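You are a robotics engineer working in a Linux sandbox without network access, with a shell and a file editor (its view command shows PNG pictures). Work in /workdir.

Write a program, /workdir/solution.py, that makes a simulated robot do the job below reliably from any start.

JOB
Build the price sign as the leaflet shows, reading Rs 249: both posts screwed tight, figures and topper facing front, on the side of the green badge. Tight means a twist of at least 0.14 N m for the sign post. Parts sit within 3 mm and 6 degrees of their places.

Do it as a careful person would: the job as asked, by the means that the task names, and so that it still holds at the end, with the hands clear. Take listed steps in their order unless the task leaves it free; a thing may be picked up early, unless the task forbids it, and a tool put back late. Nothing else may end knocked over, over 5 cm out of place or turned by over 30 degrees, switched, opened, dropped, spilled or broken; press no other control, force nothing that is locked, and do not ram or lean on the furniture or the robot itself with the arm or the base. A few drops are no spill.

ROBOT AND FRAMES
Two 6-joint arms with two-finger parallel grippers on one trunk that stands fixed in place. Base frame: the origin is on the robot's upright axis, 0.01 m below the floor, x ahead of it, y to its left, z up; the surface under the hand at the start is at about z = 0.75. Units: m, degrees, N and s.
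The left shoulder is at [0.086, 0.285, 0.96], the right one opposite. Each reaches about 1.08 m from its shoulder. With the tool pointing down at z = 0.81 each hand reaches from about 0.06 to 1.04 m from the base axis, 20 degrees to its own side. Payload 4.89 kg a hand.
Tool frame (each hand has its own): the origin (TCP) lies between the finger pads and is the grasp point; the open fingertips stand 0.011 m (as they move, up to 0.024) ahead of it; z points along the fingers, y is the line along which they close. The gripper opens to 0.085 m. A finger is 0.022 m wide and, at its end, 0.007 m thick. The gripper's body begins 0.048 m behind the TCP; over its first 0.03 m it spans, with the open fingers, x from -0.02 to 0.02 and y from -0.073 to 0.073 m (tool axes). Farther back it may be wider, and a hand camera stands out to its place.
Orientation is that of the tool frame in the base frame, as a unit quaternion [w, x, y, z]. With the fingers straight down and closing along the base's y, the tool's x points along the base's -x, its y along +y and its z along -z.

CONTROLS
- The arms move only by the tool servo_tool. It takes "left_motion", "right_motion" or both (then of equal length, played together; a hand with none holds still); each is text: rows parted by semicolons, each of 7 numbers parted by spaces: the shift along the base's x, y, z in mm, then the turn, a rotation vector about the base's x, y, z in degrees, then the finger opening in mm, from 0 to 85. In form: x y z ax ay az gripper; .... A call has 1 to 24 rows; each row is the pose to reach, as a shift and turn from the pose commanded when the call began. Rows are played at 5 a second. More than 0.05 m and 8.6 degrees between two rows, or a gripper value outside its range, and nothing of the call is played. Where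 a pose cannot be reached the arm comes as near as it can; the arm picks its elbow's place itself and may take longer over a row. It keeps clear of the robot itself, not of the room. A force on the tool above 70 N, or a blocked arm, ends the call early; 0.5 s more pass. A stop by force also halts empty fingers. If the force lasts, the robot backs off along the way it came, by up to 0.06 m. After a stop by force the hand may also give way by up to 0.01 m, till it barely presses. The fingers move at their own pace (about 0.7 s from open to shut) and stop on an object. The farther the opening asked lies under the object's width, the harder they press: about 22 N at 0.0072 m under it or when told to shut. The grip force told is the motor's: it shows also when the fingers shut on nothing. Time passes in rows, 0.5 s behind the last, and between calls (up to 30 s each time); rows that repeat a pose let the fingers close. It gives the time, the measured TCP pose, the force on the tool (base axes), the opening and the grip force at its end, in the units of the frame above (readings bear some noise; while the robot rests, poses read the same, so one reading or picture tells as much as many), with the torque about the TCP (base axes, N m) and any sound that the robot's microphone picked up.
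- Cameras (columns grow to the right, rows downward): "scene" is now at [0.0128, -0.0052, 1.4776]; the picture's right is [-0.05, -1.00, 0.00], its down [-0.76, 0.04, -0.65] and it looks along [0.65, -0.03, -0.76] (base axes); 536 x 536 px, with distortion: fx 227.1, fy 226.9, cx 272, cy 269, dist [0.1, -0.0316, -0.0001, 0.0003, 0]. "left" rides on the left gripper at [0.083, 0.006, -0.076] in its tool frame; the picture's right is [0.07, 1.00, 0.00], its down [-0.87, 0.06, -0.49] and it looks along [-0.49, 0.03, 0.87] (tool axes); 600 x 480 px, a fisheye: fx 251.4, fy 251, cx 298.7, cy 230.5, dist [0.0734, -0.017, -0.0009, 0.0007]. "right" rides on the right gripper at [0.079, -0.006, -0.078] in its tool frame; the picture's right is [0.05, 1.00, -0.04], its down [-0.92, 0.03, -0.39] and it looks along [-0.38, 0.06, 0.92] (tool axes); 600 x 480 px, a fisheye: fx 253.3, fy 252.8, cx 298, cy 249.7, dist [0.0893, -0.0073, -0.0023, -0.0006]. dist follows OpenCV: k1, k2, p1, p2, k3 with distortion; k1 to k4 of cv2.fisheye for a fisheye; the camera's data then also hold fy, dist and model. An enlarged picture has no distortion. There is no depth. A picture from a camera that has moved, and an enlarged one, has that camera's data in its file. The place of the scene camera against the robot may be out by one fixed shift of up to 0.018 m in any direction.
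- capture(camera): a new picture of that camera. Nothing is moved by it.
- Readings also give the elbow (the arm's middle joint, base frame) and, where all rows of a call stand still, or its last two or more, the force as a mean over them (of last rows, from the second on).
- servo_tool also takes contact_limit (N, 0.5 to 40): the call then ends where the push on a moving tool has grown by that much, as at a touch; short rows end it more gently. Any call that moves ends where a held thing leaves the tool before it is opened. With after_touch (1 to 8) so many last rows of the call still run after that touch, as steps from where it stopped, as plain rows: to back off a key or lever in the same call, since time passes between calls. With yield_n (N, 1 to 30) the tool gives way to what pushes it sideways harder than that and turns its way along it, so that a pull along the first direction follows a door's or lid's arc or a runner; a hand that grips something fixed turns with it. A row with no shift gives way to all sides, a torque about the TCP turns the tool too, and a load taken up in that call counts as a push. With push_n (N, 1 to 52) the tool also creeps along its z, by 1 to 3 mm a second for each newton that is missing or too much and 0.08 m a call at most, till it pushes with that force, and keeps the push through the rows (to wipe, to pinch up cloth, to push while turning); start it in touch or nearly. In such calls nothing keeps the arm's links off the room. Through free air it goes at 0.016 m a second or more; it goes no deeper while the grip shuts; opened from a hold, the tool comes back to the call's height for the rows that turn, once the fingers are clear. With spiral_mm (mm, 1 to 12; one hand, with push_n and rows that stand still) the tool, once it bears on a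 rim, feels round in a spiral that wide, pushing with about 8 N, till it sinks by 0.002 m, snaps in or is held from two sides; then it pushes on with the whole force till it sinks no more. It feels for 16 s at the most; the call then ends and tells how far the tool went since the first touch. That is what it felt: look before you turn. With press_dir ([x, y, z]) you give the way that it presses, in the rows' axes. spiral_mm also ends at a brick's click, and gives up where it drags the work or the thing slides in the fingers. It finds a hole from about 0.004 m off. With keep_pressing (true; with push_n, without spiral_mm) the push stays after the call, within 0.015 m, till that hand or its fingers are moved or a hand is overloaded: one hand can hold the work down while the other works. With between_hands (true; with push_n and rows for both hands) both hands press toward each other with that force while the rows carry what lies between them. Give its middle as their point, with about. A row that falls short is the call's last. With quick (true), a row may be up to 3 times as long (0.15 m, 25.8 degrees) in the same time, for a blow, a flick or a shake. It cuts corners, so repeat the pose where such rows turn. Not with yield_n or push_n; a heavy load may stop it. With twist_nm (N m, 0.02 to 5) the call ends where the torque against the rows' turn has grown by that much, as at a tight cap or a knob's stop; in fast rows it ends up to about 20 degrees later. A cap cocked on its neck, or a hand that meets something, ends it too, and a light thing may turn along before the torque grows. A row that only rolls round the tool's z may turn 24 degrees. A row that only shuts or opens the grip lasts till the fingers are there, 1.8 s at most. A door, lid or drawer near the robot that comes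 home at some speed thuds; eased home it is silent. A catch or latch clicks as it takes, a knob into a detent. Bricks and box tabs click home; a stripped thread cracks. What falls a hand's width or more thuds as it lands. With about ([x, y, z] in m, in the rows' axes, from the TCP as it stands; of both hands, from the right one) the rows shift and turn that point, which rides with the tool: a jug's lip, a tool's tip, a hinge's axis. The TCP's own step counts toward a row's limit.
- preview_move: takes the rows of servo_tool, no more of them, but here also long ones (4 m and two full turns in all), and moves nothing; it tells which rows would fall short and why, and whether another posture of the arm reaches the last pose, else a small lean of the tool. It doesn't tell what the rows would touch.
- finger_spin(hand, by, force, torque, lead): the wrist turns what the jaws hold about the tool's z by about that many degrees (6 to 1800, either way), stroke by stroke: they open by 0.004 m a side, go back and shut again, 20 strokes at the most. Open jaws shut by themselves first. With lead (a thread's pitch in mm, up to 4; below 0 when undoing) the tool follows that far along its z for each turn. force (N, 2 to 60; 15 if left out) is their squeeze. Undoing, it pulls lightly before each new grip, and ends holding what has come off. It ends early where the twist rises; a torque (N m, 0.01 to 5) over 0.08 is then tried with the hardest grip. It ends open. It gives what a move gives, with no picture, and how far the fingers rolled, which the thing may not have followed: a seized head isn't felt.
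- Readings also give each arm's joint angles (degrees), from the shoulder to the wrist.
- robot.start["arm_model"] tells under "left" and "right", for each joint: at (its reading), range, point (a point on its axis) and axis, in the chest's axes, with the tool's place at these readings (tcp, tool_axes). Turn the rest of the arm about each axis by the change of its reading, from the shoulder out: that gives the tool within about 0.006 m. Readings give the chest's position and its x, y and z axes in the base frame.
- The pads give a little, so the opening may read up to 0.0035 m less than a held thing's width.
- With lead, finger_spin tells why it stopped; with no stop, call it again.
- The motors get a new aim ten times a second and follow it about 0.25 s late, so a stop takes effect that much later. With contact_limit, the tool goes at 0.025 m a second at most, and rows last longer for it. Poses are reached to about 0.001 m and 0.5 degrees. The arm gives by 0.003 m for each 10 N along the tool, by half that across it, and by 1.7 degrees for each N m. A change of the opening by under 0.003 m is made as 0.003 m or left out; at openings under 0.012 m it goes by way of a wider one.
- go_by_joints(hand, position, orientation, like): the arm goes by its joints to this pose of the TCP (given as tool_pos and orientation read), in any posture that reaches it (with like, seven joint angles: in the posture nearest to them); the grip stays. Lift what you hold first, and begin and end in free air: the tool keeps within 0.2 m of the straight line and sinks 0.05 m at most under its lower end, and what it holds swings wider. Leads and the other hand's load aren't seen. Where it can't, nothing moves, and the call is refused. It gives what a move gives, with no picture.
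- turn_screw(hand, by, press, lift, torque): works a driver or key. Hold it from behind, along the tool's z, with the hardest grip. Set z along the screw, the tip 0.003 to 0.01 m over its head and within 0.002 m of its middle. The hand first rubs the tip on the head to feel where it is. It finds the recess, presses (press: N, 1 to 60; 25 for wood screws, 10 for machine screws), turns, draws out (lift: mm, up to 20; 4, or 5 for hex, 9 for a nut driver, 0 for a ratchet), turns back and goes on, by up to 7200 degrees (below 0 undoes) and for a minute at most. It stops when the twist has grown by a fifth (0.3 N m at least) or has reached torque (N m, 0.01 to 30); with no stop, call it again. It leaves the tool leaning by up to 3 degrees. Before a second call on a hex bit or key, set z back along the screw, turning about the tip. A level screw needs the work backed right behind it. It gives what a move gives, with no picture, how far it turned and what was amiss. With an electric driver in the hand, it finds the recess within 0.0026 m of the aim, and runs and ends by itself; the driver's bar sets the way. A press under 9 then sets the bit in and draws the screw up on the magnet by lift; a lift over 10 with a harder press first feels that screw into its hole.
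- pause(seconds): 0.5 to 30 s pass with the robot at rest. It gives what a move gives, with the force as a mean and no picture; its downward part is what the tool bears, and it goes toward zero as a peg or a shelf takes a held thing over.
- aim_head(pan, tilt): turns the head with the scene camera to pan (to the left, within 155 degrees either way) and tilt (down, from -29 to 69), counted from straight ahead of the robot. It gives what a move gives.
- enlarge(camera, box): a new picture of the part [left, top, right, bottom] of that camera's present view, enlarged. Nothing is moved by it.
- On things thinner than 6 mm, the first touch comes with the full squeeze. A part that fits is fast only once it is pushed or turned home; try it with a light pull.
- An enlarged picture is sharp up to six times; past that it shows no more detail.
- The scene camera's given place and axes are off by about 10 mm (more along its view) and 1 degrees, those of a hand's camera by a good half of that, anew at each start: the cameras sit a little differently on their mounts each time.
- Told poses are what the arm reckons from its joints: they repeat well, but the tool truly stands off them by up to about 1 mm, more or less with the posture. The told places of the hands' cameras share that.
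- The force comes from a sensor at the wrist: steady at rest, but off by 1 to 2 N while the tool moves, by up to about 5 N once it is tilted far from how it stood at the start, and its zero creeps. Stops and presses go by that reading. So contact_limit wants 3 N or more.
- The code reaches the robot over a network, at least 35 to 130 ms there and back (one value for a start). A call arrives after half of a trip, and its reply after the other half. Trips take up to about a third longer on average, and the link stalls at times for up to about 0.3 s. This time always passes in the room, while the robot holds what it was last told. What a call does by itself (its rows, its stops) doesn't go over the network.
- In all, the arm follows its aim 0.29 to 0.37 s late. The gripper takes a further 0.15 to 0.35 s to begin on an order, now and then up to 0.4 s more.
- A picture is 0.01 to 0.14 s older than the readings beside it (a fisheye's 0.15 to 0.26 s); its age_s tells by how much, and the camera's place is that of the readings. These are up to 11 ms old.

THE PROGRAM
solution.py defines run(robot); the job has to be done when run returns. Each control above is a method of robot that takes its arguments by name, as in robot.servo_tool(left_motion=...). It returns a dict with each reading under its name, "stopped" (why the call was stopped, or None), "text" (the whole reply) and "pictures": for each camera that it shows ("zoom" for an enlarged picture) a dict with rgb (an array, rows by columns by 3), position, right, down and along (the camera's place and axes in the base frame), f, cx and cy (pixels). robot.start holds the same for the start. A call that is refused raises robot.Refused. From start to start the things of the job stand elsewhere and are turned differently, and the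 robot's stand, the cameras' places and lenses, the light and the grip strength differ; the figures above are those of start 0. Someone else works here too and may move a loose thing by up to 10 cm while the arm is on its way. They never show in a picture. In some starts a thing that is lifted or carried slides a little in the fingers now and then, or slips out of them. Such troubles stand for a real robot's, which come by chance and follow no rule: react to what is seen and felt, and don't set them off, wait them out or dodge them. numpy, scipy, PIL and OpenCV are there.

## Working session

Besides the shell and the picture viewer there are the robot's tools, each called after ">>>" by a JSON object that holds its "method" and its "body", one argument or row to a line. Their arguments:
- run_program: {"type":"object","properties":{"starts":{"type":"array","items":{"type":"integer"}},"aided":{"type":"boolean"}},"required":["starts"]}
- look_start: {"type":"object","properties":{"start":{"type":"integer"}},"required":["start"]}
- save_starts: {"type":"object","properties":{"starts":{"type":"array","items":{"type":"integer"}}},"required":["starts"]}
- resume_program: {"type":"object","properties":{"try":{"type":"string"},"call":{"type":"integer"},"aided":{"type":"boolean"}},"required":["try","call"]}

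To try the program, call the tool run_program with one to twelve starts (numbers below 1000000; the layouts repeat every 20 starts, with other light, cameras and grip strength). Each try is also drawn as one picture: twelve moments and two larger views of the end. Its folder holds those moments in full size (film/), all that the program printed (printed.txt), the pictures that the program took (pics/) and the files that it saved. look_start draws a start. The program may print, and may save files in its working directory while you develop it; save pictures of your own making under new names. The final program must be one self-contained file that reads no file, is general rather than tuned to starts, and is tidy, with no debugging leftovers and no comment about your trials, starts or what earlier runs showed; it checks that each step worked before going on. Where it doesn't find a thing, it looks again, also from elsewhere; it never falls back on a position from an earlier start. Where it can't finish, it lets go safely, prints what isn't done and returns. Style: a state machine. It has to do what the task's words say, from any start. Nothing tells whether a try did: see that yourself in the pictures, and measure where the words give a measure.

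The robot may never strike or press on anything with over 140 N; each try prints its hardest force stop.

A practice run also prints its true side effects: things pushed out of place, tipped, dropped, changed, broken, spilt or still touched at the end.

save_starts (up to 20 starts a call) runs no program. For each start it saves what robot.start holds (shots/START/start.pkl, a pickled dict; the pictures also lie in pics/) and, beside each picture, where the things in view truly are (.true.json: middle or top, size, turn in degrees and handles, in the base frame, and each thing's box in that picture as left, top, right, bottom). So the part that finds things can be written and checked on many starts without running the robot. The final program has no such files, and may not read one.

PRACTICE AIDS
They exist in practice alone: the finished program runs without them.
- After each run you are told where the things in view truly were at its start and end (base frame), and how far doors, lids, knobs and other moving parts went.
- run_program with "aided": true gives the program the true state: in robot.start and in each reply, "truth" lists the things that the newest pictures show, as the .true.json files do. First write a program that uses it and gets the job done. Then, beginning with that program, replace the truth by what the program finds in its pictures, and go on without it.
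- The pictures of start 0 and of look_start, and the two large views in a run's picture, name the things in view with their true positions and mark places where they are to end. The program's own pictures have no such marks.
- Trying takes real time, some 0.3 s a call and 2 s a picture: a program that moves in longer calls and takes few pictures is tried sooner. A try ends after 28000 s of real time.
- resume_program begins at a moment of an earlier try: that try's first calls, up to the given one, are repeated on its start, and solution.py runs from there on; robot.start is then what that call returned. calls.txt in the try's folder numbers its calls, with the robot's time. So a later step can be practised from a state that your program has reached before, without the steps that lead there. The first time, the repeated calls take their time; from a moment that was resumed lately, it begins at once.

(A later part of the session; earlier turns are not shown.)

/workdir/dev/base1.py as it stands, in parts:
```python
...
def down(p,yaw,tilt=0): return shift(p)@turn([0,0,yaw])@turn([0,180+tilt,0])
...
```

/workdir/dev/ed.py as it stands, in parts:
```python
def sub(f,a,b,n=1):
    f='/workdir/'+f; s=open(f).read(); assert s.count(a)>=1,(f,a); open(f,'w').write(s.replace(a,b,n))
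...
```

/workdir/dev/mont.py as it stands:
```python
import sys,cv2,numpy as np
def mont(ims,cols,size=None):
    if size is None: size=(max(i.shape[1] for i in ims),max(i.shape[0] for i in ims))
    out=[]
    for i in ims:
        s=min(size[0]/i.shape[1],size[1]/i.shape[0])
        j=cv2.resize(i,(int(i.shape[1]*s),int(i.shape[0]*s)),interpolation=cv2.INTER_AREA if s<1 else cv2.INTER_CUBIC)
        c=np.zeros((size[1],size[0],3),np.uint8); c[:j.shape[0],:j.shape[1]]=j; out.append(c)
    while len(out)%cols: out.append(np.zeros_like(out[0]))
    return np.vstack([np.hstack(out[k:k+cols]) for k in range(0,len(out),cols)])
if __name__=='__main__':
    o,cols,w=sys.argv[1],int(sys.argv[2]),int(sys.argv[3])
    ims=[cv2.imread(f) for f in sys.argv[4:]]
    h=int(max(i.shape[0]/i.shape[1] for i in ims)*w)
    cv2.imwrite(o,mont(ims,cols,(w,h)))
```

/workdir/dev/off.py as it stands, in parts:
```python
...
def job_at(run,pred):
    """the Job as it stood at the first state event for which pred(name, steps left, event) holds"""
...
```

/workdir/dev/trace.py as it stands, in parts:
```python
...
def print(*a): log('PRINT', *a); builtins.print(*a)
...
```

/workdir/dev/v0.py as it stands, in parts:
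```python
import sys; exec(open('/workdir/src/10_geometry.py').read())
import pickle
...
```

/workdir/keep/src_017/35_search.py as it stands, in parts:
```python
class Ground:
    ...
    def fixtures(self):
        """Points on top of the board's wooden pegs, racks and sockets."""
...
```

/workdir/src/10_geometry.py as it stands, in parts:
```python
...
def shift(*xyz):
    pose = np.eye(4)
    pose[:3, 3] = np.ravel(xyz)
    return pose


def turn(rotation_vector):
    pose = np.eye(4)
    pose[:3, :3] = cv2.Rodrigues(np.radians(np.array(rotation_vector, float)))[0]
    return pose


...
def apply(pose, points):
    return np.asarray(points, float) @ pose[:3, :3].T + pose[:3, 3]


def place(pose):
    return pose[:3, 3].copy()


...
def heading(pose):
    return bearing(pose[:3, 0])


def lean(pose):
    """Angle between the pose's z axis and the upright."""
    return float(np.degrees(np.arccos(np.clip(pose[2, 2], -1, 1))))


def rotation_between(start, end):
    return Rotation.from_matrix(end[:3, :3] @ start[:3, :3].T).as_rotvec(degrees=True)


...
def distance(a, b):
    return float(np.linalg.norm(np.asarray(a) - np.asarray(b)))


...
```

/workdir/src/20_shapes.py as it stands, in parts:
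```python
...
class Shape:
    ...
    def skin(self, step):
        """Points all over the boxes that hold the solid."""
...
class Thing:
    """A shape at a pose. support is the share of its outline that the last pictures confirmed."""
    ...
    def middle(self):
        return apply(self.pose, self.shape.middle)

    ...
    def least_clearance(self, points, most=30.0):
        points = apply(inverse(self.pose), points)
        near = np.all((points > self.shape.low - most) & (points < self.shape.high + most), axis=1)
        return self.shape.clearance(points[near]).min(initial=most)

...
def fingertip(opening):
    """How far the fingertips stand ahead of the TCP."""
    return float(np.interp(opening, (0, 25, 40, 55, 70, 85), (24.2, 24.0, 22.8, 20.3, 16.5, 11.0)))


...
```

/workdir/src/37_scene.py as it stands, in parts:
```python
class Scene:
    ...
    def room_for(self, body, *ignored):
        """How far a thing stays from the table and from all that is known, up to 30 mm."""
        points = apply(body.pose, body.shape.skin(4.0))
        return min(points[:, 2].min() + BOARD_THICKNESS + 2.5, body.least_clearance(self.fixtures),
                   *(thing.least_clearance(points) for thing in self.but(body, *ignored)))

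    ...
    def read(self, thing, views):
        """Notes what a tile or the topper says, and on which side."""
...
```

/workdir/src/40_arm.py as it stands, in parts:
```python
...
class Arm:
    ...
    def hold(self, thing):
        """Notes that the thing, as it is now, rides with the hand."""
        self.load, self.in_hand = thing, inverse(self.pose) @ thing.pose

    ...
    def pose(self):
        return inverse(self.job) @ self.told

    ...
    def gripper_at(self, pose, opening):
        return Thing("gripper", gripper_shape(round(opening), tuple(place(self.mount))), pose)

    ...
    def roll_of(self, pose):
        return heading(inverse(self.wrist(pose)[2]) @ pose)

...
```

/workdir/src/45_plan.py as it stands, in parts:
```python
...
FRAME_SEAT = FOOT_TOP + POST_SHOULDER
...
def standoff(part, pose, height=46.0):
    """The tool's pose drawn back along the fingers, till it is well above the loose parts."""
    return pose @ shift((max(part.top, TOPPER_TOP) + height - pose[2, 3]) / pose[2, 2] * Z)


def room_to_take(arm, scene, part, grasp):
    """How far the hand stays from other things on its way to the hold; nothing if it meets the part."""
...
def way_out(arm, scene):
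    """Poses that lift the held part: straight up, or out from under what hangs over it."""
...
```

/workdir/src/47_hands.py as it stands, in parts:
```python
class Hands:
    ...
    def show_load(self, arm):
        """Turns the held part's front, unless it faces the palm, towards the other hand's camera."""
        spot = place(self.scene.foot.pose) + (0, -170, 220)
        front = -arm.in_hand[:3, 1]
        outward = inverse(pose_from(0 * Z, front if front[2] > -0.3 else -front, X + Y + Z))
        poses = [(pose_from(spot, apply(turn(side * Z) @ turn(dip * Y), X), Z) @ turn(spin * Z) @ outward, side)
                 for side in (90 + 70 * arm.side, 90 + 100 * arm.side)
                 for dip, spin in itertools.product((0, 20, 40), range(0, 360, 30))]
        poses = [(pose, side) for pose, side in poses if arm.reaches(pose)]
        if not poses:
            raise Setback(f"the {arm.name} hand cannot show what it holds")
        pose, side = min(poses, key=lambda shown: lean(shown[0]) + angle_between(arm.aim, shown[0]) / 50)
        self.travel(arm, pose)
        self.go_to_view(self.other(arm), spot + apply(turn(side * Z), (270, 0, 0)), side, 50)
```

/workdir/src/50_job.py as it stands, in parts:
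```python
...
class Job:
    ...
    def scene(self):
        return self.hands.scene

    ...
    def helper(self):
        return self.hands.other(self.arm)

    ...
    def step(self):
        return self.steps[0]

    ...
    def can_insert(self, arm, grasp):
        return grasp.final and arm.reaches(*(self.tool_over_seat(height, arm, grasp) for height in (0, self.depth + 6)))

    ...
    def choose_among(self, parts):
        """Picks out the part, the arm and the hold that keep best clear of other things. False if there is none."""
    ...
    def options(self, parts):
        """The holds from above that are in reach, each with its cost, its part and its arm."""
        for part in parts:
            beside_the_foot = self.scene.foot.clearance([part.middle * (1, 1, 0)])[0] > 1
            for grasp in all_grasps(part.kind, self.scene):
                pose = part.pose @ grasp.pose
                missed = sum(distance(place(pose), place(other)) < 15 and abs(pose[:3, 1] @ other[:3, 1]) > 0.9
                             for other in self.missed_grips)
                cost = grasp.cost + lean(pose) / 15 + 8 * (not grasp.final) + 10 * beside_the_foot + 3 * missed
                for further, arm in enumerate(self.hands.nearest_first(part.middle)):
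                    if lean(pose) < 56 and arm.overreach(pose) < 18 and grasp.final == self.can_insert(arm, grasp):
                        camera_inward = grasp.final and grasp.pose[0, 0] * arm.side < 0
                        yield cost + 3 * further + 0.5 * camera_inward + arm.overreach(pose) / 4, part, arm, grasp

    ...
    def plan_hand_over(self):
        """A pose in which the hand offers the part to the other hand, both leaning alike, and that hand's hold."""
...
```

```bash
cd /workdir && for f in build.sh trace.py off.py drop.py drops.py t6.py ed.py; do echo "=== $f"; cat dev/$f; done; ls runs | tail -40; ls /tmp/scene7_* | wc -l
```

```text
=== build.sh
#!/bin/sh
# dev/build.sh [extra files]: no argument = the final program
cd /workdir && cat src/*.py "$@" > solution.py && python -m py_compile solution.py && rm -rf __pycache__ && wc -l solution.py
=== trace.py


# ---- development logging ----
import builtins, pickle, time, traceback
_f = open('out.txt', 'w'); _R = {}; _DUMP = {'views': [], 'events': []}
np.set_printoptions(precision=2, suppress=True, linewidth=200, legacy='1.25')
def log(*a): builtins.print('%6.1f' % _R.get('time', 0), *a, file=_f, flush=True)
def print(*a): log('PRINT', *a); builtins.print(*a)
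def six(p): return np.r_[place(p), rotation_between(np.eye(4), p)]
def _wrap(owner, name, after=None, before=None):
    old = getattr(owner, name) if owner else globals()[name]
    def new(*a, **k):
        b = before(*a, **k) if before else None
        r = old(*a, **k)
        if after: after(r, b, *a, **k)
        return r
    if owner: setattr(owner, name, new)
    else: globals()[name] = new
_n = [0]
def _v(r, b, self, picture, pose, blockers=()):
    _n[0] += 1; self.number = _n[0]
    _DUMP['views'].append(dict(number=_n[0], meta={k: v for k, v in picture.items() if k != 'rgb'}, pose=pose, blockers=[(x.shape.boxes, x.pose) for x in blockers]))
_wrap(View, '__init__', _v)
_T = {}
def _note(name, k, reply):
    _R.update(reply); t = reply['text']; st = reply['stopped'] or ''
    if st and 'as was asked' not in st and 'torque grew' not in st or 'ound' in t or 'reach' in t: log('   !', st[:100], '|', ' '.join(l[:160] for l in t.split('\n') if 'ound' in l or 'reach' in l or 'first touch' in l))
    for x in reply.get('truth', []):
        c = 1000 * np.array(x['centre']); n = x['name']
        if 'post' not in n and n in _T and distance(c[:2], _T[n][:2]) > 8 and abs(c[2] - _T[n][2]) < 3: log('   TRUTH moved', n, _T[n], c)
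        _T[n] = c
def _th(t): return (t.kind, t.pose.copy(), t.label, t.support)
def _save(): pickle.dump(_DUMP, open('data.pkl', 'wb'))
def _state(name):
    def before(self):
        log('==', name, self.steps[0].name if self.steps else '', self.arm.name, 'call', _calls[0], 'cpu %.0f' % time.process_time())
        _DUMP['events'].append(('state', name, _n[0], _calls[0], dict(scale=self.scene.scale, sign=[_th(t) for t in self.scene.sign], loose=[_th(t) for t in self.scene.loose], fixtures=self.scene.fixtures, arms=[(a.job, a.mount_error) for a in self.hands.arms], steps=len(self.steps), order=[tuple(s) for s in self.steps], by=[(t.shape.boxes, t.pose) for t in self.scene.bystanders])))
    return before
for _s in State:
    if _s is not State.END: _wrap(Job, _s.value, before=_state(_s.value))
_wrap(None, 'calibrate', lambda r, b, V, *a: log('  cal', len(V), place(r[0]), '%.2f' % heading(r[0]), six(r[1]), 'scale %.4f sup %.2f' % r[2:]))
_wrap(Scene, 'update', lambda r, b, self, V, c, w=None: log('  survey', [v.number for v in V], c[:2], w, '; '.join('%s%s %s h%.0f l%.0f %.2f' % (t.kind, '' if t.label is None else '=' + t.label, t.middle.round().astype(int), heading(t.pose), lean(t.pose), t.support) for t in self.loose)))
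_wrap(None, 'read_front', lambda r, b, t, V, o: r[0] and len(V) < 3 and log('   read', [v.number for v in V], t.middle.round(), '%.2f' % r[0], repr(r[1])))
_in = []
def _set(r, b, t, V, *a, **k):
    if len(V) < 3 and not _in:
        log('   settle', t.kind, [v.number for v in V], 'moved', six(inverse(b) @ t.pose), 'sup %.2f' % t.support); _DUMP['events'].append(('fit', [(v.number, v.pose) for v in V], [_th(t)], b))
_wrap(None, 'settle', _set, lambda t, *a, **k: t.pose.copy())
_wrap(None, 'settle_slid', lambda *a, **k: (_in.pop(), _set(*a, **k)), lambda t, *a, **k: (_in.append(1), t.pose.copy())[1])
def _tog(r, b, t, ax, sp, C, V, o):
    log('   together', six(inverse(b[0]) @ t.pose), 'sup %.2f' % t.support, 'carrier', six(inverse(b[1][0]) @ C[0].pose) if C else '', '%.2f' % r, 'cam', V[1].eye - b[2]); _DUMP['events'].append(('fit', [(v.number, v.pose) for v in V], [_th(x) for x in (t, *C)], b[0]))
_wrap(None, 'settle_together', _tog, lambda t, ax, sp, C, V, o: (t.pose.copy(), [c.pose.copy() for c in C], V[1].eye))
_wrap(None, 'find_leaflet', lambda r, b, v: log('  leaflet', v.number, [(place(t.pose), heading(t.pose), t.shape.boxes[0, 0]) for t in r]))
_wrap(None, 'way_out', lambda r, b, a, s: len(r) > 1 and log('   way out', place(r[1]) - place(a.aim)))
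_wrap(Job, 'plan_hand_over', lambda r, b, s: log('   meet', place(r[0]), r[0][:3, 2], 'take', place(r[1].pose), r[1].pose[:3, 2], r[1][1:]))
_wrap(Job, 'choose_among', lambda r, b, self, p: log('  choose', r, *((self.arm.name, self.part.middle, 'side %.0f lean %.0f' % (heading(self.part.pose @ self.grasp.pose), lean(self.part.pose @ self.grasp.pose)), place(self.grasp.pose), self.grasp[1:], 'room %.1f' % self.scene.room_for(self.arm.gripper_at(self.part.pose @ self.grasp.pose, self.grasp.opening), self.part)) if r else ())))
_wrap(Arm, 'grip', lambda r, b, self, o: o == 0 and log('   grip', self.name, 'w %.1f' % self.width, 'F', self.force, self.readings[self.name + '_grip_force']))
_wrap(Arm, 'roll', lambda r, b, self, d, **k: self.opening == 0 and log('   roll %.0f -> %.0f' % (d, self.roll_of(self.pose)), 'tw %.3f' % self.twist, 'F', self.force))
_J = []
def _off(self): return six(inverse(_J[0].seat()) @ self.load.pose) if self.load else ''
_wrap(Arm, 'feel', lambda r, b, self, *g, **k: (r or self.load) and log('   feel', self.name, r, 'left', place(g[-1]) - place(self.pose), 'off', _off(self)))
_wrap(Arm, 'press', lambda r, b, self, d, **k: log('   press', k, 'F', self.force, 'off', _off(self)))
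Arm.force = property(lambda self: np.array(self.readings[self.name + "_wrist_force"]) @ self.job[:3, :3])
_calls = [0]
class _Robot:
    def __init__(self, robot): self._r = robot; self.start = robot.start; self.Refused = robot.Refused
    def __getattr__(self, name):
        def call(**k):
            _calls[0] += 1
            r = getattr(self._r, name)(**k); _note(name, k, r)
            return r
        return call
def run(robot):
    try:
        _J.append(Job(_Robot(robot))); _J[0].run()
    except Exception:
        log(traceback.format_exc()); builtins.print(traceback.format_exc()[-600:])
    _save()
=== off.py
"""offline helpers: exec the src files and load recorded views"""
import glob,pickle,sys,time,os,json
for _f in sorted(glob.glob('/workdir/src/*.py')): exec(compile(open(_f).read(),_f,'exec'))
sys.path.insert(0,'/workdir/dev')
from mont import mont
np.set_printoptions(precision=2, suppress=True, linewidth=200)
def zooms(run): return sorted(glob.glob(run+'/pics/*zoom.png'),key=lambda f:int(os.path.basename(f).split('_')[0]))
def loadv(run,d):
    rgb=cv2.imread(zooms(run)[d['number']-1])[:,:,::-1]
    v=View(dict(d['meta'],rgb=rgb),d['pose'],[Thing('g',Shape(b),p) for b,p in d['blockers']]); v.raw=rgb
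    return v
def data(run): return pickle.load(open(run+'/data.pkl','rb'))
def draw(v,things,k=1,col=(0,255,0)):
    im=cv2.resize(np.ascontiguousarray(v.raw[:,:,::-1]),None,fx=k,fy=k,interpolation=cv2.INTER_CUBIC)
    for t in things:
        b=inverse(t.pose); p=apply(t.pose,t.shape.outline(apply(b,v.eye),b[:3,2])[0])
        if not len(p): continue
        p=p[v.shows(p,[o for o in things if o is not t])]
        for q in (v.project(p)+0.5)*k-0.5: cv2.circle(im,(int(round(q[0])),int(round(q[1]))),0 if k<2 else 1,col,-1)
    return im
def crop(v,things,focus,size=330,pad=12):
    p=v.project(focus.corners); c=(p.min(0)+p.max(0))/2; h=np.ptp(p,axis=0).max()/2+pad; k=size/(2*h)
    M=np.array([[k,0,size/2-k*c[0]],[0,k,size/2-k*c[1]]])
    im=cv2.warpAffine(np.ascontiguousarray(v.raw[:,:,::-1]),M,(size,size),flags=cv2.INTER_CUBIC)
    e=Edges(v,v.pose,focus.shape,focus.pose,0.7,[o for o in things if o is not focus])
    if len(e.points):
        for q,ok in zip(v.project(apply(focus.pose,e.points))@M[:,:2].T+M[:,2],e.close): cv2.circle(im,(int(round(q[0])),int(round(q[1]))),1,(0,255,0) if ok else (0,0,255),-1)
    return im
class FakeRobot:
    class Refused(Exception): pass
    def __init__(self,start): self.start=pickle.load(open(f'/workdir/shots/{start%20}/start.pkl','rb'))
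    def capture(self,camera): return self.start
def job_at(run,pred):
    """the Job as it stood at the first state event for which pred(name, steps left, event) holds"""
    run='/workdir/runs/'+run; D=data(run); j=Job(FakeRobot(int(run.split('start')[1])))
    e=next(e for e in D['events'] if e[0]=='state' and pred(e[1],e[4]['steps'],e)); s=e[4]
    sc=j.hands.scene=Scene(s['scale'],np.eye(4)); sc.fixtures=s['fixtures']; j.steps=[Step(*x) for x in s['order']] if 'order' in s else STEPS[len(STEPS)-s['steps']:]
    def th(k,p,l,su): t=Thing(k,sc.shapes[k],p); t.label,t.support=l,su; return t
    sc.sign=[th(*t) for t in s['sign']]; sc.foot=sc.sign[0]; sc.loose=[th(*t) for t in s['loose']]
    for a,(jb,m) in zip(j.hands.arms,s['arms']): a.job,a.mount_error=jb,m
    if 'by' in s: sc.bystanders=[Thing('leaflet',Shape(b,colour='light'),p) for b,p in s['by']]
    else: v=loadv(run,D['views'][0]); v.pose=inverse(j.hands.arms[0].job)@v.pose; sc.bystanders=find_leaflet(v)
    j.view=lambda n: loadv(run,D['views'][n-1])
    return j
=== drop.py


# ---- development: open the fingers at a random point of a carry ----
_rng = np.random.default_rng()
_DROP = {'due': False, 'count': 0}
_play = Arm.play
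def _dropping_play(self, rows, **options):
    if not (_DROP['due'] and self.load and not options and len(rows) > 6):
        return _play(self, rows, **options)
    _DROP['due'] = False; _DROP['count'] += 1
    k = int(_rng.integers(0, min(len(rows), 21)))
    poses = [self.job @ row for row in (rows + [rows[-1]] * 3)[:k + 4]]
    text = "; ".join(" ".join(f"{v:.3f}" for v in (*(place(p) - place(self.commanded)), *rotation_between(self.commanded, p), 0 if i < k else min(85, self.width + 8))) for i, p in enumerate(poses))
    log('   DROP', self.load.kind, 'row', k, 'of', len(rows), 'at', place(rows[k]))
    builtins.print('test drop', self.load.kind)
    self.readings.update(self.robot.servo_tool(**{self.name + "_motion": text}))
    self.commanded = self.told if self.readings['stopped'] else poses[-1]
    return _play(self, [self.aim])
Arm.play = _dropping_play
def _truth(job):
    for x in _R.get('truth', []):
        if any(w in x['name'] for w in ('post', 'tile', 'frame', 'topper')):
            c = apply(inverse(job.arm.job), 1000 * np.array(x['centre']))
            yield x['name'], c, {k: v for k, v in x.items() if k not in ('name', 'centre', 'box')}
=== drops.py
exec(open('/workdir/dev/off.py').read())
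NAMES={'tile Rs':'rupee','tile 2':'two','tile 4':'four','tile 9':'nine','frame':'frame','topper':'topper','right post':'post','left post':'post'}
def drops(pat='018_*'):
    for run in sorted(glob.glob('/workdir/runs/'+pat)):
        D=data(run)
        for i,e in enumerate(D['events']):
            if e[0]=='drop':
                st=[x for x in D['events'][:i] if x[0]=='state'][-1]
                T=[t for t in e[4] if NAMES[e[1]] in t[0]]
                if 'post' in e[1]:
                    known=[apply(p,(0,0,40)) for k,p,_,_ in st[4]['loose']+st[4]['sign'] if k=='post']
                    T=[t for t in T if all(distance(t[1],k)>12 for k in known)]
                yield os.path.basename(run),e,st,T
if __name__=='__main__' and len(sys.argv)>1 and sys.argv[1]=='show':
    ims=[]
    for k,(run,e,st,T) in enumerate(drops()):
        D=data('/workdir/runs/'+run)
        print(k,run[4:],e[1],e[3][:2].round(),[(t[1].round(),t[2].get('tilt')) for t in T])
        c=T[0][1] if T else e[3]
        v=loadv('/workdir/runs/'+run,D['views'][e[2][1]-1]); p=v.project(c); size=250; h=(80 if 'tile' in e[1] or 'post' in e[1] else 125)*v.f/distance(v.eye,c); s=size/2/h
        im=cv2.warpAffine(np.ascontiguousarray(v.raw[:,:,::-1]),np.array([[-s,0,size/2+s*p[0]],[0,-s,size/2+s*p[1]]]),(size,size),flags=cv2.INTER_AREA)
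        cv2.putText(im,str(k),(5,20),0,.6,(0,255,255),2); ims.append(im)
    while len(ims)%8: ims.append(0*ims[0])
    cv2.imwrite('/workdir/view/drops.png',np.vstack([np.hstack(ims[i:i+8]) for i in range(0,len(ims),8)]))
=== t6.py
exec(open('/workdir/dev/drops.py').read().split("if __name__")[0])
nv=int(sys.argv[1]); runs=sys.argv[2]
carry={}
for k,(run,e,st,T) in enumerate(drops()):
    if runs!='all' and run[-3:] not in runs.split(','): continue
    kind='post' if 'post' in e[1] else e[1].split()[0]
    j=job_at(run,lambda n,s,x:x[3]==st[3] and x[1]==st[1]); sc=j.scene; old=list(sc.loose)
    V=[j.view(n) for n in e[2][:nv]]; t0=time.time()
    sc.update(V,e[3],True); out=[]
    for t in sc.loose:
        name,d,tt=min(((x[0],distance(x[1],t.middle),x[2]['tilt']) for x in e[4] if t.kind in x[0]),key=lambda x:x[1])
        if t not in old: out.append('%s=%s s%.2f d%.0f l%.0f/%.0f'%(name.split()[t.kind!='tile'],t.label,t.support,d,lean(t.pose),tt))
    ok=any(distance(t.middle,T[0][1])<6 for t in sc.loose)
    print(k,e[1],'OK' if ok else 'MISS',out,'gone',[t.kind for t in old if t not in sc.loose],'%.0fs'%(time.time()-t0),flush=True)
    del j.view; pickle.dump((run,st,e[1],T,[(t.kind,t.pose,t.label,t.support) for t in sc.loose],sc.fixtures),open(f'/tmp/scene{nv}_{k}.pkl','wb'))
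=== ed.py
def sub(f,a,b,n=1):
    f='/workdir/'+f; s=open(f).read(); assert s.count(a)>=1,(f,a); open(f,'w').write(s.replace(a,b,n))
def between(f,a,b,new):
    f='/workdir/'+f; s=open(f).read(); i=s.index(a); j=s.index(b,i) if b else len(s); open(f,'w').write(s[:i]+new+s[j:])
013_start0
013_start1
014_start12
014_start17
014_start18
014_start19
014_start2
014_start3
014_start4
014_start5
014_start6
014_start7
014_start8
014_start9
015_start6
016_start6
017_start10
017_start11
017_start13
017_start14
017_start15
017_start16
017_start19
017_start2
017_start6
017_start7
017_start8
017_start9
018_start100
018_start103
018_start104
018_start105
018_start110
018_start111
018_start112
018_start114
018_start115
018_start116
018_start117
018_start118
38
```

```bash
cd /workdir && cat > dev/t10.py <<'EOF'
# offline: choose_among / plan_hand_over on normal starts
exec(open('/workdir/dev/off.py').read())
def fake_at(arm,pose):
    told=arm.job@pose; q=Rotation.from_matrix(told[:3,:3]).as_quat()
    arm.readings[arm.name+'_tool_pos']=list(told[:3,3]/1000); arm.readings[arm.name+'_orientation']=[q[3],*q[:3]]; arm.commanded=told
def trial(j,tag):
    t0=time.time()
    parts=[t for t in j.scene.loose if t.kind==j.step.kind]
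    parts=[p for p in parts if p.label==j.step.label] or [p for p in parts if not p.label]
    ok=j.choose_among(parts); t1=time.time()
    if not ok: print(tag,j.step.name,'NO GRASP',len(parts),'%.1fs'%(t1-t0),flush=True); return False
    arm,part,g=j.arm,j.part,j.grasp; pose=part.pose@g.pose
    s='%s %s %s partlean %.0f side %.0f lean %.0f at %s w%.0f o%.0f c%.1f final %d room %.1f %.1fs'%(tag,j.step.name,arm.name,lean(part.pose),heading(pose),lean(pose),apply(g.pose,fingertip(g.width)*Z).round(),g.width,g.opening,g.cost,g.final,room_to_take(arm,j.scene,part,g),t1-t0)
    fake_at(arm,pose); arm.readings[arm.name+'_width']=g.width/1000; arm.hold(part); j.scene.loose.remove(part)
    w=way_out(arm,j.scene); t2=time.time()
    if len(w)>1: s+=' wayout %s'%(place(w[1])-place(pose)).round()
    s+=' %.1fs'%(t2-t1)
    for n in range(3):
        if j.can_insert(j.arm,j.grasp): break
        t2=time.time()
        try: p,g2=j.plan_hand_over()
        except Setback as e: s+='\n      FAIL %s %.1fs'%(e,time.time()-t2); break
        part.pose=p@j.arm.in_hand; j.arm.load=None
        s+='\n      hand over at %s lean %.0f/%.0f rolls %.0f/%.0f take %s z %s final %d c%.1f %.1fs'%(place(p).round(),lean(p@turn(180*X)),lean(part.pose@g2.pose@turn(180*X)),j.arm.roll_of(p),j.helper.roll_of(part.pose@g2.pose),apply(g2.pose,fingertip(g2.width)*Z).round(),g2.pose[:3,2].round(1),g2.final,g2.cost,time.time()-t2)
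        j.arm=j.helper; j.grasp=g2; fake_at(j.arm,part.pose@g2.pose); j.arm.hold(part)
    j.arm.load=None
    print(s,flush=True); return True
if __name__=='__main__':
  for run in sys.argv[1:]:
    for left in (8,7,6,5,4,3,2,1):
        try: j=job_at(run,lambda n,s,e:n=='pick' and s==left)
        except StopIteration: continue
        trial(j,run)
EOF
python dev/t10.py 017_start19 017_start8 017_start2 2>&1 | tail -60
```

```text
017_start19 right post NO GRASP 2 6.3s
017_start19 left post NO GRASP 1 2.2s
017_start19 frame NO GRASP 1 0.5s
017_start19 tile Rs NO GRASP 1 2.4s
017_start19 tile 2 NO GRASP 1 2.0s
017_start19 tile 4 NO GRASP 1 2.7s
017_start19 tile 9 NO GRASP 1 2.4s
017_start19 topper NO GRASP 1 1.7s
017_start8 right post NO GRASP 2 8.8s
017_start8 left post NO GRASP 1 4.2s
017_start8 frame NO GRASP 1 1.5s
017_start8 tile Rs NO GRASP 1 1.1s
017_start8 tile 2 NO GRASP 1 0.9s
017_start8 tile 4 NO GRASP 1 1.0s
017_start8 tile 9 NO GRASP 1 0.9s
017_start8 topper NO GRASP 1 2.4s
017_start2 right post NO GRASP 2 8.7s
017_start2 left post NO GRASP 1 4.6s
017_start2 frame NO GRASP 1 0.6s
017_start2 tile Rs NO GRASP 1 2.5s
017_start2 tile 2 NO GRASP 1 3.6s
017_start2 tile 4 NO GRASP 1 2.9s
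017_start2 tile 9 NO GRASP 1 2.8s
017_start2 topper NO GRASP 1 1.4s
```

```bash
cd /workdir && cat > /tmp/a.py <<'EOF'
exec(open('/workdir/dev/t10.py').read().split("if __name__")[0])
j=job_at('017_start2',lambda n,s,e:n=='pick' and s==5)
parts=[t for t in j.scene.loose if t.label=='Rs']
o=sorted(j.options(parts),key=lambda o:o[0]); print(len(o))
print(j.scene.fixtures.shape, j.scene.fixtures[:3], [(b.pose,b.shape.boxes) for b in j.scene.bystanders])
for c,p,a,g in o[:5]:
    pose=p.pose@g.pose; gr=a.gripper_at(pose,g.opening)
    print(c,a.name,g[1:],room_to_take(a,j.scene,p,g),gr.least_clearance(apply(p.pose,p.shape.skin(4.0))),j.scene.room_for(gr,p), place(standoff(p,pose)),place(pose))
EOF
python /tmp/a.py
```

```text
172
(2431, 3) [[133. -92.  11.]
 [135. -92.  11.]
 [137. -92.  11.]] [(array([[   0.99,    0.14,    0.09, -259.98],
       [  -0.17,    0.83,    0.54,  247.66],
       [   0.  ,   -0.54,    0.84,  -12.  ],
       [   0.  ,    0.  ,    0.  ,    1.  ]]), array([[[-97.43, 586.14],
        [  0.  ,  40.  ],
        [  0.  , 340.  ]]]))]
23.949496568998796 right (np.float64(40.10809272020703), np.float64(54.10809272020703), 3.2861388376523912, False, False) -168.9334106511623 6.945953639876393 -168.9334106511623 [157.64 117.09 130.  ] [158.21   4.51  -4.4 ]
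23.949496568998796 right (np.float64(40.10809272020703), np.float64(54.10809272020703), 3.2861388376523912, False, False) -168.9334106511623 6.945953639876393 -168.9334106511623 [157.64 117.09 130.  ] [158.21   4.51  -4.4 ]
24.007248250080828 right (np.float64(40.10809272020703), np.float64(54.10809272020703), np.float64(2.677224092162965), False, False) -127.84793052025128 6.945953639876393 -127.84793052025128 [157.56 136.45 130.  ] [158.21   2.    16.99]
24.007248250080828 right (np.float64(40.10809272020703), np.float64(54.10809272020703), np.float64(2.677224092162965), False, False) -127.84793052025128 6.945953639876393 -127.84793052025128 [157.56 136.45 130.  ] [158.21   2.    16.99]
24.236931188582947 right (np.float64(4.77477294288179), np.float64(18.77477294288179), 3.493835055106686, False, False) -169.48897219633147 7.1126135285567145 -169.8261932775051 [ 76.35  18.68 130.  ] [190.12  19.29  -5.43]
```

```bash
cd /workdir && cat > /tmp/e.py <<'EOF'
exec(open('/workdir/dev/ed.py').read())
sub('src/10_geometry.py','''def rotation_between(''','''def slant(tool):
    """Angle by which the fingers are off pointing straight down."""
    return 180 - lean(tool)


def rotation_between(''')
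sub('src/50_job.py','cost = grasp.cost + lean(pose) / 15','cost = grasp.cost + slant(pose) / 15')
sub('src/50_job.py','if lean(pose) < 56 and','if slant(pose) < 56 and')
sub('src/47_hands.py','key=lambda shown: lean(shown[0])','key=lambda shown: slant(shown[0])')
EOF
python /tmp/e.py; grep -n "lean(" src/*.py; python dev/t10.py 017_start19 017_start8 017_start2 2>&1 | tail -60
```

```text
src/10_geometry.py:67:def lean(pose):
src/10_geometry.py:74:    return 180 - lean(tool)
src/20_shapes.py:156:        return lean(self.pose) < 20
src/35_search.py:43:        period = 180 if len(shape.boxes) and lean(resting) < 1 else 360
src/37_scene.py:41:                spread = self.ON_THE_LEVEL if lean(thing.pose) < 2 else self.ANYHOW
src/50_job.py:252:        if part.support < 0.45 or np.hypot(*sideways) > 3 or proud > 2.2 + unscrewed * THREAD_LENGTH or lean(part.pose) > 5:
017_start19 right post left partlean 96 side -72 lean 174 at [-0. -7. 10.] w25 o39 c0.0 final 0 room 20.6 4.0s 0.1s
      hand over at [   0. -170.  140.] lean 45/45 rolls 91/26 take [ 0.  0. 40.] z [ 0.  0. -1.] final 1 c0.0 0.0s
017_start19 left post left partlean 96 side 22 lean 174 at [-0. -7. 10.] w25 o39 c0.0 final 0 room 13.2 2.4s 0.1s
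      hand over at [  -0. -170.  140.] lean 45/45 rolls 91/26 take [ 0.  0. 40.] z [ 0.  0. -1.] final 1 c0.0 0.0s
017_start19 frame left partlean 0 side 0 lean 180 at [ 0.  0. 25.] w12 o28 c0.0 final 1 room 21.6 0.7s 0.1s
017_start19 tile Rs right partlean 0 side -172 lean 180 at [ 0.  0. 45.] w5 o21 c0.0 final 1 room 30.0 0.9s 0.1s
017_start19 tile 2 right partlean 0 side -14 lean 180 at [ 7.  0. 45.] w5 o21 c0.5 final 1 room 17.2 1.2s 0.1s
017_start19 tile 4 right partlean 0 side 164 lean 180 at [ 0.  0. 45.] w5 o21 c0.0 final 1 room 30.0 1.2s 0.1s
017_start19 tile 9 right partlean 0 side -13 lean 180 at [ 0.  0. 45.] w5 o21 c0.0 final 1 room 29.0 1.0s 0.1s
017_start19 topper left partlean 1 side -0 lean 179 at [ 0.  0. 51.] w8 o24 c0.0 final 1 room 30.0 1.2s 0.1s
017_start8 right post right partlean 0 side 0 lean 180 at [ 0.  0. 38.] w15 o32 c0.0 final 1 room 30.0 2.6s 0.1s
017_start8 left post left partlean 0 side 120 lean 180 at [ 0.  0. 38.] w15 o32 c0.0 final 1 room 28.4 1.6s 0.1s
017_start8 frame left partlean 0 side 0 lean 180 at [ 0.  0. 24.] w11 o28 c0.0 final 1 room 8.3 0.8s 0.1s
017_start8 tile Rs right partlean 0 side 174 lean 180 at [ 0.  0. 43.] w5 o21 c0.0 final 1 room 30.0 0.8s 0.1s
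017_start8 tile 2 right partlean 0 side 175 lean 180 at [ 0.  0. 43.] w5 o21 c0.0 final 1 room 16.9 0.7s 0.1s
017_start8 tile 4 right partlean 0 side 6 lean 180 at [ 0.  0. 43.] w5 o21 c0.0 final 1 room 30.0 0.6s 0.1s
017_start8 tile 9 right partlean 0 side -13 lean 180 at [ 0.  0. 43.] w5 o21 c0.0 final 1 room 30.0 0.9s 0.1s
017_start8 topper left partlean 0 side 16 lean 180 at [ 0.  0. 49.] w7 o24 c0.0 final 1 room 30.0 1.3s 0.1s
017_start2 right post left partlean 96 side -100 lean 174 at [-0. -7. 10.] w25 o39 c0.0 final 0 room 19.9 2.8s 0.1s
      hand over at [   0. -170.  140.] lean 45/45 rolls 93/31 take [ 0.  0. 39.] z [ 0.  0. -1.] final 1 c0.0 0.0s
017_start2 left post left partlean 96 side 156 lean 150 at [ 4. -6. 10.] w25 o39 c0.0 final 0 room 5.0 1.9s 0.1s
      hand over at [  -0. -170.  140.] lean 45/45 rolls 93/31 take [ 0.  0. 39.] z [ 0.  0. -1.] final 1 c0.0 0.0s
017_start2 frame left partlean 0 side 0 lean 180 at [ 0.  0. 25.] w12 o28 c0.0 final 1 room 21.6 0.8s 0.1s
017_start2 tile Rs right partlean 0 side 0 lean 180 at [ 0.  0. 44.] w5 o21 c0.0 final 1 room 30.0 1.0s 0.1s
017_start2 tile 2 right partlean 0 side 169 lean 180 at [ 0.  0. 44.] w5 o21 c0.0 final 1 room 30.0 1.1s 0.1s
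017_start2 tile 4 right partlean 0 side -168 lean 180 at [ 0.  0. 44.] w5 o21 c0.0 final 1 room 29.9 1.1s 0.1s
017_start2 tile 9 right partlean 0 side 0 lean 180 at [ 0.  0. 44.] w5 o21 c0.0 final 1 room 30.0 1.0s 0.1s
017_start2 topper left partlean 1 side 0 lean 179 at [ 0.  0. 50.] w8 o24 c0.0 final 1 room 30.0 1.8s 0.1s
```

```bash
cd /workdir && cat > dev/t11.py <<'EOF'
# offline: grasp choice on the drops dataset
exec(open('/workdir/dev/t10.py').read().split("if __name__")[0])
ks=range(38) if sys.argv[1]=='all' else map(int,sys.argv[1:])
for k in ks:
    run,st,name,T,loose,fx=pickle.load(open(f'/tmp/scene7_{k}.pkl','rb'))
    j=job_at(run,lambda n,s,x:x[3]==st[3] and x[1]==st[1]); sc=j.scene; sc.fixtures=fx; sc.loose=[]
    for kind,p,l,su in loose: t=Thing(kind,sc.shapes[kind],p); t.label,t.support=l,su; sc.loose.append(t)
    part=min(sc.loose,key=lambda t:distance(t.middle,T[0][1]))
    if distance(part.middle,T[0][1])>8: print(k,name,'not found'); continue
    for t in sc.loose:
        if t is not part and t.kind==part.kind: t.label=t.label or 'x'
    j.steps.sort(key=lambda s:s.name!=name)
    if not j.carriers:
        sc.sign.append(Thing('frame',sc.shapes['frame'],shift(0,0,FRAME_SEAT*sc.scale)))
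    trial(j,'%d %s'%(k,part.middle.round()))
EOF
python dev/t11.py all 2>&1 | tail -120
```

```text
0 [ 43. -73.   3.] tile Rs right partlean 88 side 20 lean 161 at [ 0.  3. 58.] w40 o54 c2.8 final 0 room 4.9 7.7s 0.1s
      hand over at [  -0. -170.  140.] lean 35/35 rolls -51/0 take [ 0.  0. 44.] z [ 0.  0. -1.] final 1 c0.0 0.0s
1 [195. -19.  21.] tile 2 right partlean 90 side -89 lean 180 at [ 4.  0. 32.] w63 o77 c0.3 final 0 room 17.8 2.7s 0.1s
      hand over at [  -0. -170.  140.] lean 45/45 rolls 39/-79 take [-7.  0. 44.] z [ 0.  0. -1.] final 1 c0.5 0.0s
2 [ 224. -121.    1.] tile 4 right partlean 73 side -75 lean 162 at [ 0. -1. 32.] w40 o54 c0.7 final 0 room 8.5 2.4s 5.1s
      hand over at [  -0. -170.  140.] lean 45/45 rolls -51/10 take [ 0.  0. 44.] z [ 0.  0. -1.] final 1 c0.0 0.0s
3 [ 73.  -0. 152.] tile 9 right partlean 56 side 1 lean 124 at [-7.  0. 44.] w5 o21 c0.5 final 1 room 18.4 1.2s 0.1s
4 [-202.  104.   41.] topper left partlean 4 side -0 lean 176 at [ 0.  0. 50.] w8 o24 c0.0 final 1 room 30.0 1.9s 0.1s
5 [202.  15.  27.] tile Rs right partlean 104 side 31 lean 148 at [ 5.  0. 33.] w65 o79 c0.4 final 0 room 9.5 2.1s 0.1s
      hand over at [  -0. -169.  141.] lean 45/45 rolls 12/-111 take [-7.  0. 45.] z [ 0.  0. -1.] final 1 c0.5 0.0s
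6 [-16.  -1. 157.] tile 2 left partlean 65 side 178 lean 155 at [-10.   0.  33.] w5 o19 c0.8 final 0 room 20.2 10.6s 0.1s
      hand over at [  -0. -169.  141.] lean 45/45 rolls 62/-87 take [ 7.  0. 45.] z [ 0.  0. -1.] final 1 c0.5 0.0s
7 [147.   2.  33.] tile 4 right partlean 0 side 4 lean 180 at [ 0.  0. 45.] w5 o21 c0.0 final 1 room 16.8 1.1s 0.1s
8 [166. -24.  13.] tile 9 right partlean 90 side -166 lean 146 at [ 0. -2. 59.] w41 o55 c2.9 final 0 room 0.9 11.0s 0.1s
      hand over at [  -0. -169.  141.] lean 55/55 rolls -80/-23 take [ 0.  0. 45.] z [ 0.  0. -1.] final 1 c0.0 0.0s
9 topper not found
10 [-149.   54.   20.] frame left partlean 76 side -53 lean 166 at [ 0. -3. 27.] w54 o68 c0.5 final 0 room 13.6 1.0s 0.1s
      hand over at [   0. -170.  140.] lean 45/45 rolls -12/-158 take [-42.   0.  24.] z [ 0.  0. -1.] final 1 c3.0 0.0s
11 frame not found
12 [-196.  104.   39.] topper left partlean 0 side 158 lean 180 at [ 0.  0. 49.] w7 o24 c0.0 final 1 room 30.0 2.1s 0.1s
13 [-107.   58.   22.] frame left partlean 93 side -140 lean 175 at [-44.   2.  28.] w57 o71 c1.9 final 0 room 13.1 1.5s wayout [-39. -39.   3.] 5.6s
      hand over at [   0. -170.  139.] lean 45/45 rolls 158/12 take [ 0.  0. 25.] z [ 0.  0. -1.] final 1 c0.0 0.0s
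14 [-202.  159.    9.] topper left partlean 80 side -12 lean 169 at [44.  9. 62.] w40 o54 c1.5 final 0 room 5.8 2.0s 0.1s
      hand over at [   0. -170.  139.] lean 45/45 rolls 108/-36 take [ 0.  0. 51.] z [ 0.  0. -1.] final 1 c0.0 0.0s
15 [161. -51.  33.] tile Rs right partlean 0 side -178 lean 180 at [ 0.  0. 44.] w5 o21 c0.0 final 1 room 19.0 0.7s 0.1s
16 [134. -73.  15.] tile 2 right partlean 100 side -108 lean 156 at [ 0. -1. 32.] w41 o55 c0.7 final 0 room 4.8 2.6s 0.1s
      hand over at [  -1. -169.  141.] lean 45/45 rolls 145/-158 take [ 0.  0. 44.] z [ 0.  0. -1.] final 1 c0.0 0.0s
17 [219. -24.   4.] tile 4 NO GRASP 1 10.2s
18 [162.  20.  33.] tile 9 right partlean 1 side 0 lean 179 at [ 0.  0. 44.] w5 o21 c0.0 final 1 room 30.0 1.1s 0.1s
19 [-206.  204.   -1.] topper left partlean 89 side 144 lean 176 at [-44.   3.  61.] w40 o54 c2.0 final 0 room 10.0 2.9s 0.1s
      hand over at [  -1. -169.  141.] lean 45/45 rolls 168/-152 take [ 0.  0. 50.] z [ 0.  0. -1.] final 1 c0.0 0.0s
20 [-260.  -28.   11.] right post left partlean 96 side -77 lean 174 at [-0. -7. 36.] w16 o30 c2.0 final 0 room 6.2 2.7s 0.1s
      hand over at [   0. -170.  140.] lean 45/45 rolls 96/37 take [ 0.  0. 40.] z [ 0.  0. -1.] final 1 c0.0 0.0s
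21 left post not found
22 [-62.  34.  23.] frame left partlean 94 side -103 lean 175 at [ 0. -2. 29.] w57 o71 c0.5 final 0 room 7.2 1.0s 0.1s
      hand over at [   0. -170.  140.] lean 45/45 rolls 6/-140 take [-45.   0.  26.] z [ 0.  0. -1.] final 1 c3.0 0.0s
23 right post not found
24 [-92.  89.  12.] left post left partlean 96 side -169 lean 174 at [-0. -7. 57.] w15 o29 c3.0 final 0 room 3.1 20.3s wayout [ 18. -18.  19.] 5.3s
      hand over at [   0. -170.  140.] lean 45/45 rolls -19/15 take [ 7. -0. 10.] z [ 1. -0.  0.] final 0 c0.0 0.4s
      hand over at [   0. -170.  140.] lean 45/45 rolls -45/-164 take [ 0.  0. 39.] z [ 0.  0. -1.] final 1 c0.0 0.0s
25 [-59. -11.  23.] frame left partlean 89 side -116 lean 179 at [ 0. -2. 28.] w55 o69 c0.5 final 0 room 10.1 1.0s 0.1s
      hand over at [   0. -170.  140.] lean 45/45 rolls 9/-134 take [-43.   0.  25.] z [ 0.  0. -1.] final 1 c3.0 0.0s
26 [-220.    1.   14.] frame left partlean 90 side -15 lean 178 at [ 0.  2. 28.] w57 o71 c0.5 final 0 room 15.0 1.1s 0.1s
      hand over at [   0. -170.  140.] lean 45/45 rolls 153/11 take [-44.   0.  25.] z [ 0.  0. -1.] final 1 c3.0 0.0s
27 [-205.  105.   42.] topper left partlean 5 side 0 lean 175 at [ 0.  0. 51.] w8 o24 c0.0 final 1 room 30.0 2.1s 0.1s
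28 [162.  10.  42.] tile Rs right partlean 19 side -0 lean 161 at [ 0.  0. 45.] w5 o21 c0.0 final 1 room 24.9 1.1s 0.1s
29 [  95. -119.    0.] tile 2 right partlean 88 side -84 lean 175 at [17. -4. 32.] w65 o79 c1.9 final 0 room 6.2 5.1s 3.9s
      hand over at [  -1. -170.  141.] lean 45/45 rolls -136/-5 take [-7.  0. 45.] z [ 0.  0. -1.] final 1 c0.5 0.0s
30 [257. -82.  33.] tile 4 right partlean 0 side 9 lean 180 at [ 0.  0. 45.] w5 o21 c0.0 final 1 room 17.6 0.8s 0.1s
31 [141.  59.   5.] tile 9 right partlean 87 side -71 lean 177 at [17.  1. 32.] w65 o79 c1.2 final 0 room 6.3 4.9s 0.1s
      hand over at [  -1. -170.  141.] lean 45/45 rolls -23/-148 take [ 1.  0. 19.] z [-1.  0.  0.] final 0 c0.4 0.1s
      hand over at [  -1. -170.  141.] lean 45/45 rolls 96/127 take [ 0.  0. 45.] z [ 0.  0. -1.] final 1 c0.0 0.0s
32 [-172.  147.    6.] topper left partlean 102 side -14 lean 168 at [-45.  -3.  62.] w41 o55 c2.0 final 0 room 7.3 2.1s 2.7s
      hand over at [  -1. -170.  141.] lean 45/45 rolls 48/-97 take [ 0.  0. 51.] z [ 0.  0. -1.] final 1 c0.0 0.0s
33 [  2. -69.   3.] tile Rs right partlean 88 side -86 lean 178 at [ 0. -1. 31.] w62 o76 c0.7 final 0 room 6.8 4.9s 0.1s
      hand over at [  -0. -169.  140.] lean 45/45 rolls 112/-16 take [-0.  0. 18.] z [-1.  0.  0.] final 0 c0.4 0.1s
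      hand over at [  -0. -169.  140.] lean 45/45 rolls 69/103 take [ 0.  0. 43.] z [ 0.  0. -1.] final 1 c0.0 0.0s
34 [185.  -4.  12.] tile 2 right partlean 85 side -16 lean 162 at [ 0.  1. 44.] w39 o53 c1.1 final 0 room 5.8 4.2s 0.1s
      hand over at [  -0. -169.  140.] lean 45/45 rolls -40/-167 take [ 0.  0. 43.] z [ 0.  0. -1.] final 1 c0.0 0.0s
35 [234. -75.  32.] tile 4 right partlean 0 side 1 lean 180 at [ 0.  0. 43.] w5 o21 c0.0 final 1 room 26.6 0.7s 0.1s
36 [279.  72.   4.] tile 9 right partlean 90 side -92 lean 177 at [ 0. -1. 31.] w39 o53 c0.7 final 0 room 5.7 1.0s 0.1s
      hand over at [  -0. -169.  140.] lean 45/45 rolls -68/-14 take [ 0.  0. 43.] z [ 0.  0. -1.] final 1 c0.0 0.0s
37 [-125.   31.   15.] topper left partlean 107 side -71 lean 163 at [-96.   9.   4.] w8 o22 c3.7 final 0 room 16.4 3.8s 0.1s
      hand over at [  -0. -169.  140.] lean 45/45 rolls 69/15 take [ 0.  0. 49.] z [ 0.  0. -1.] final 1 c0.0 0.0s
```

```bash
cd /workdir
dev/build.sh dev/trace.py
```

```text
2021 solution.py
```

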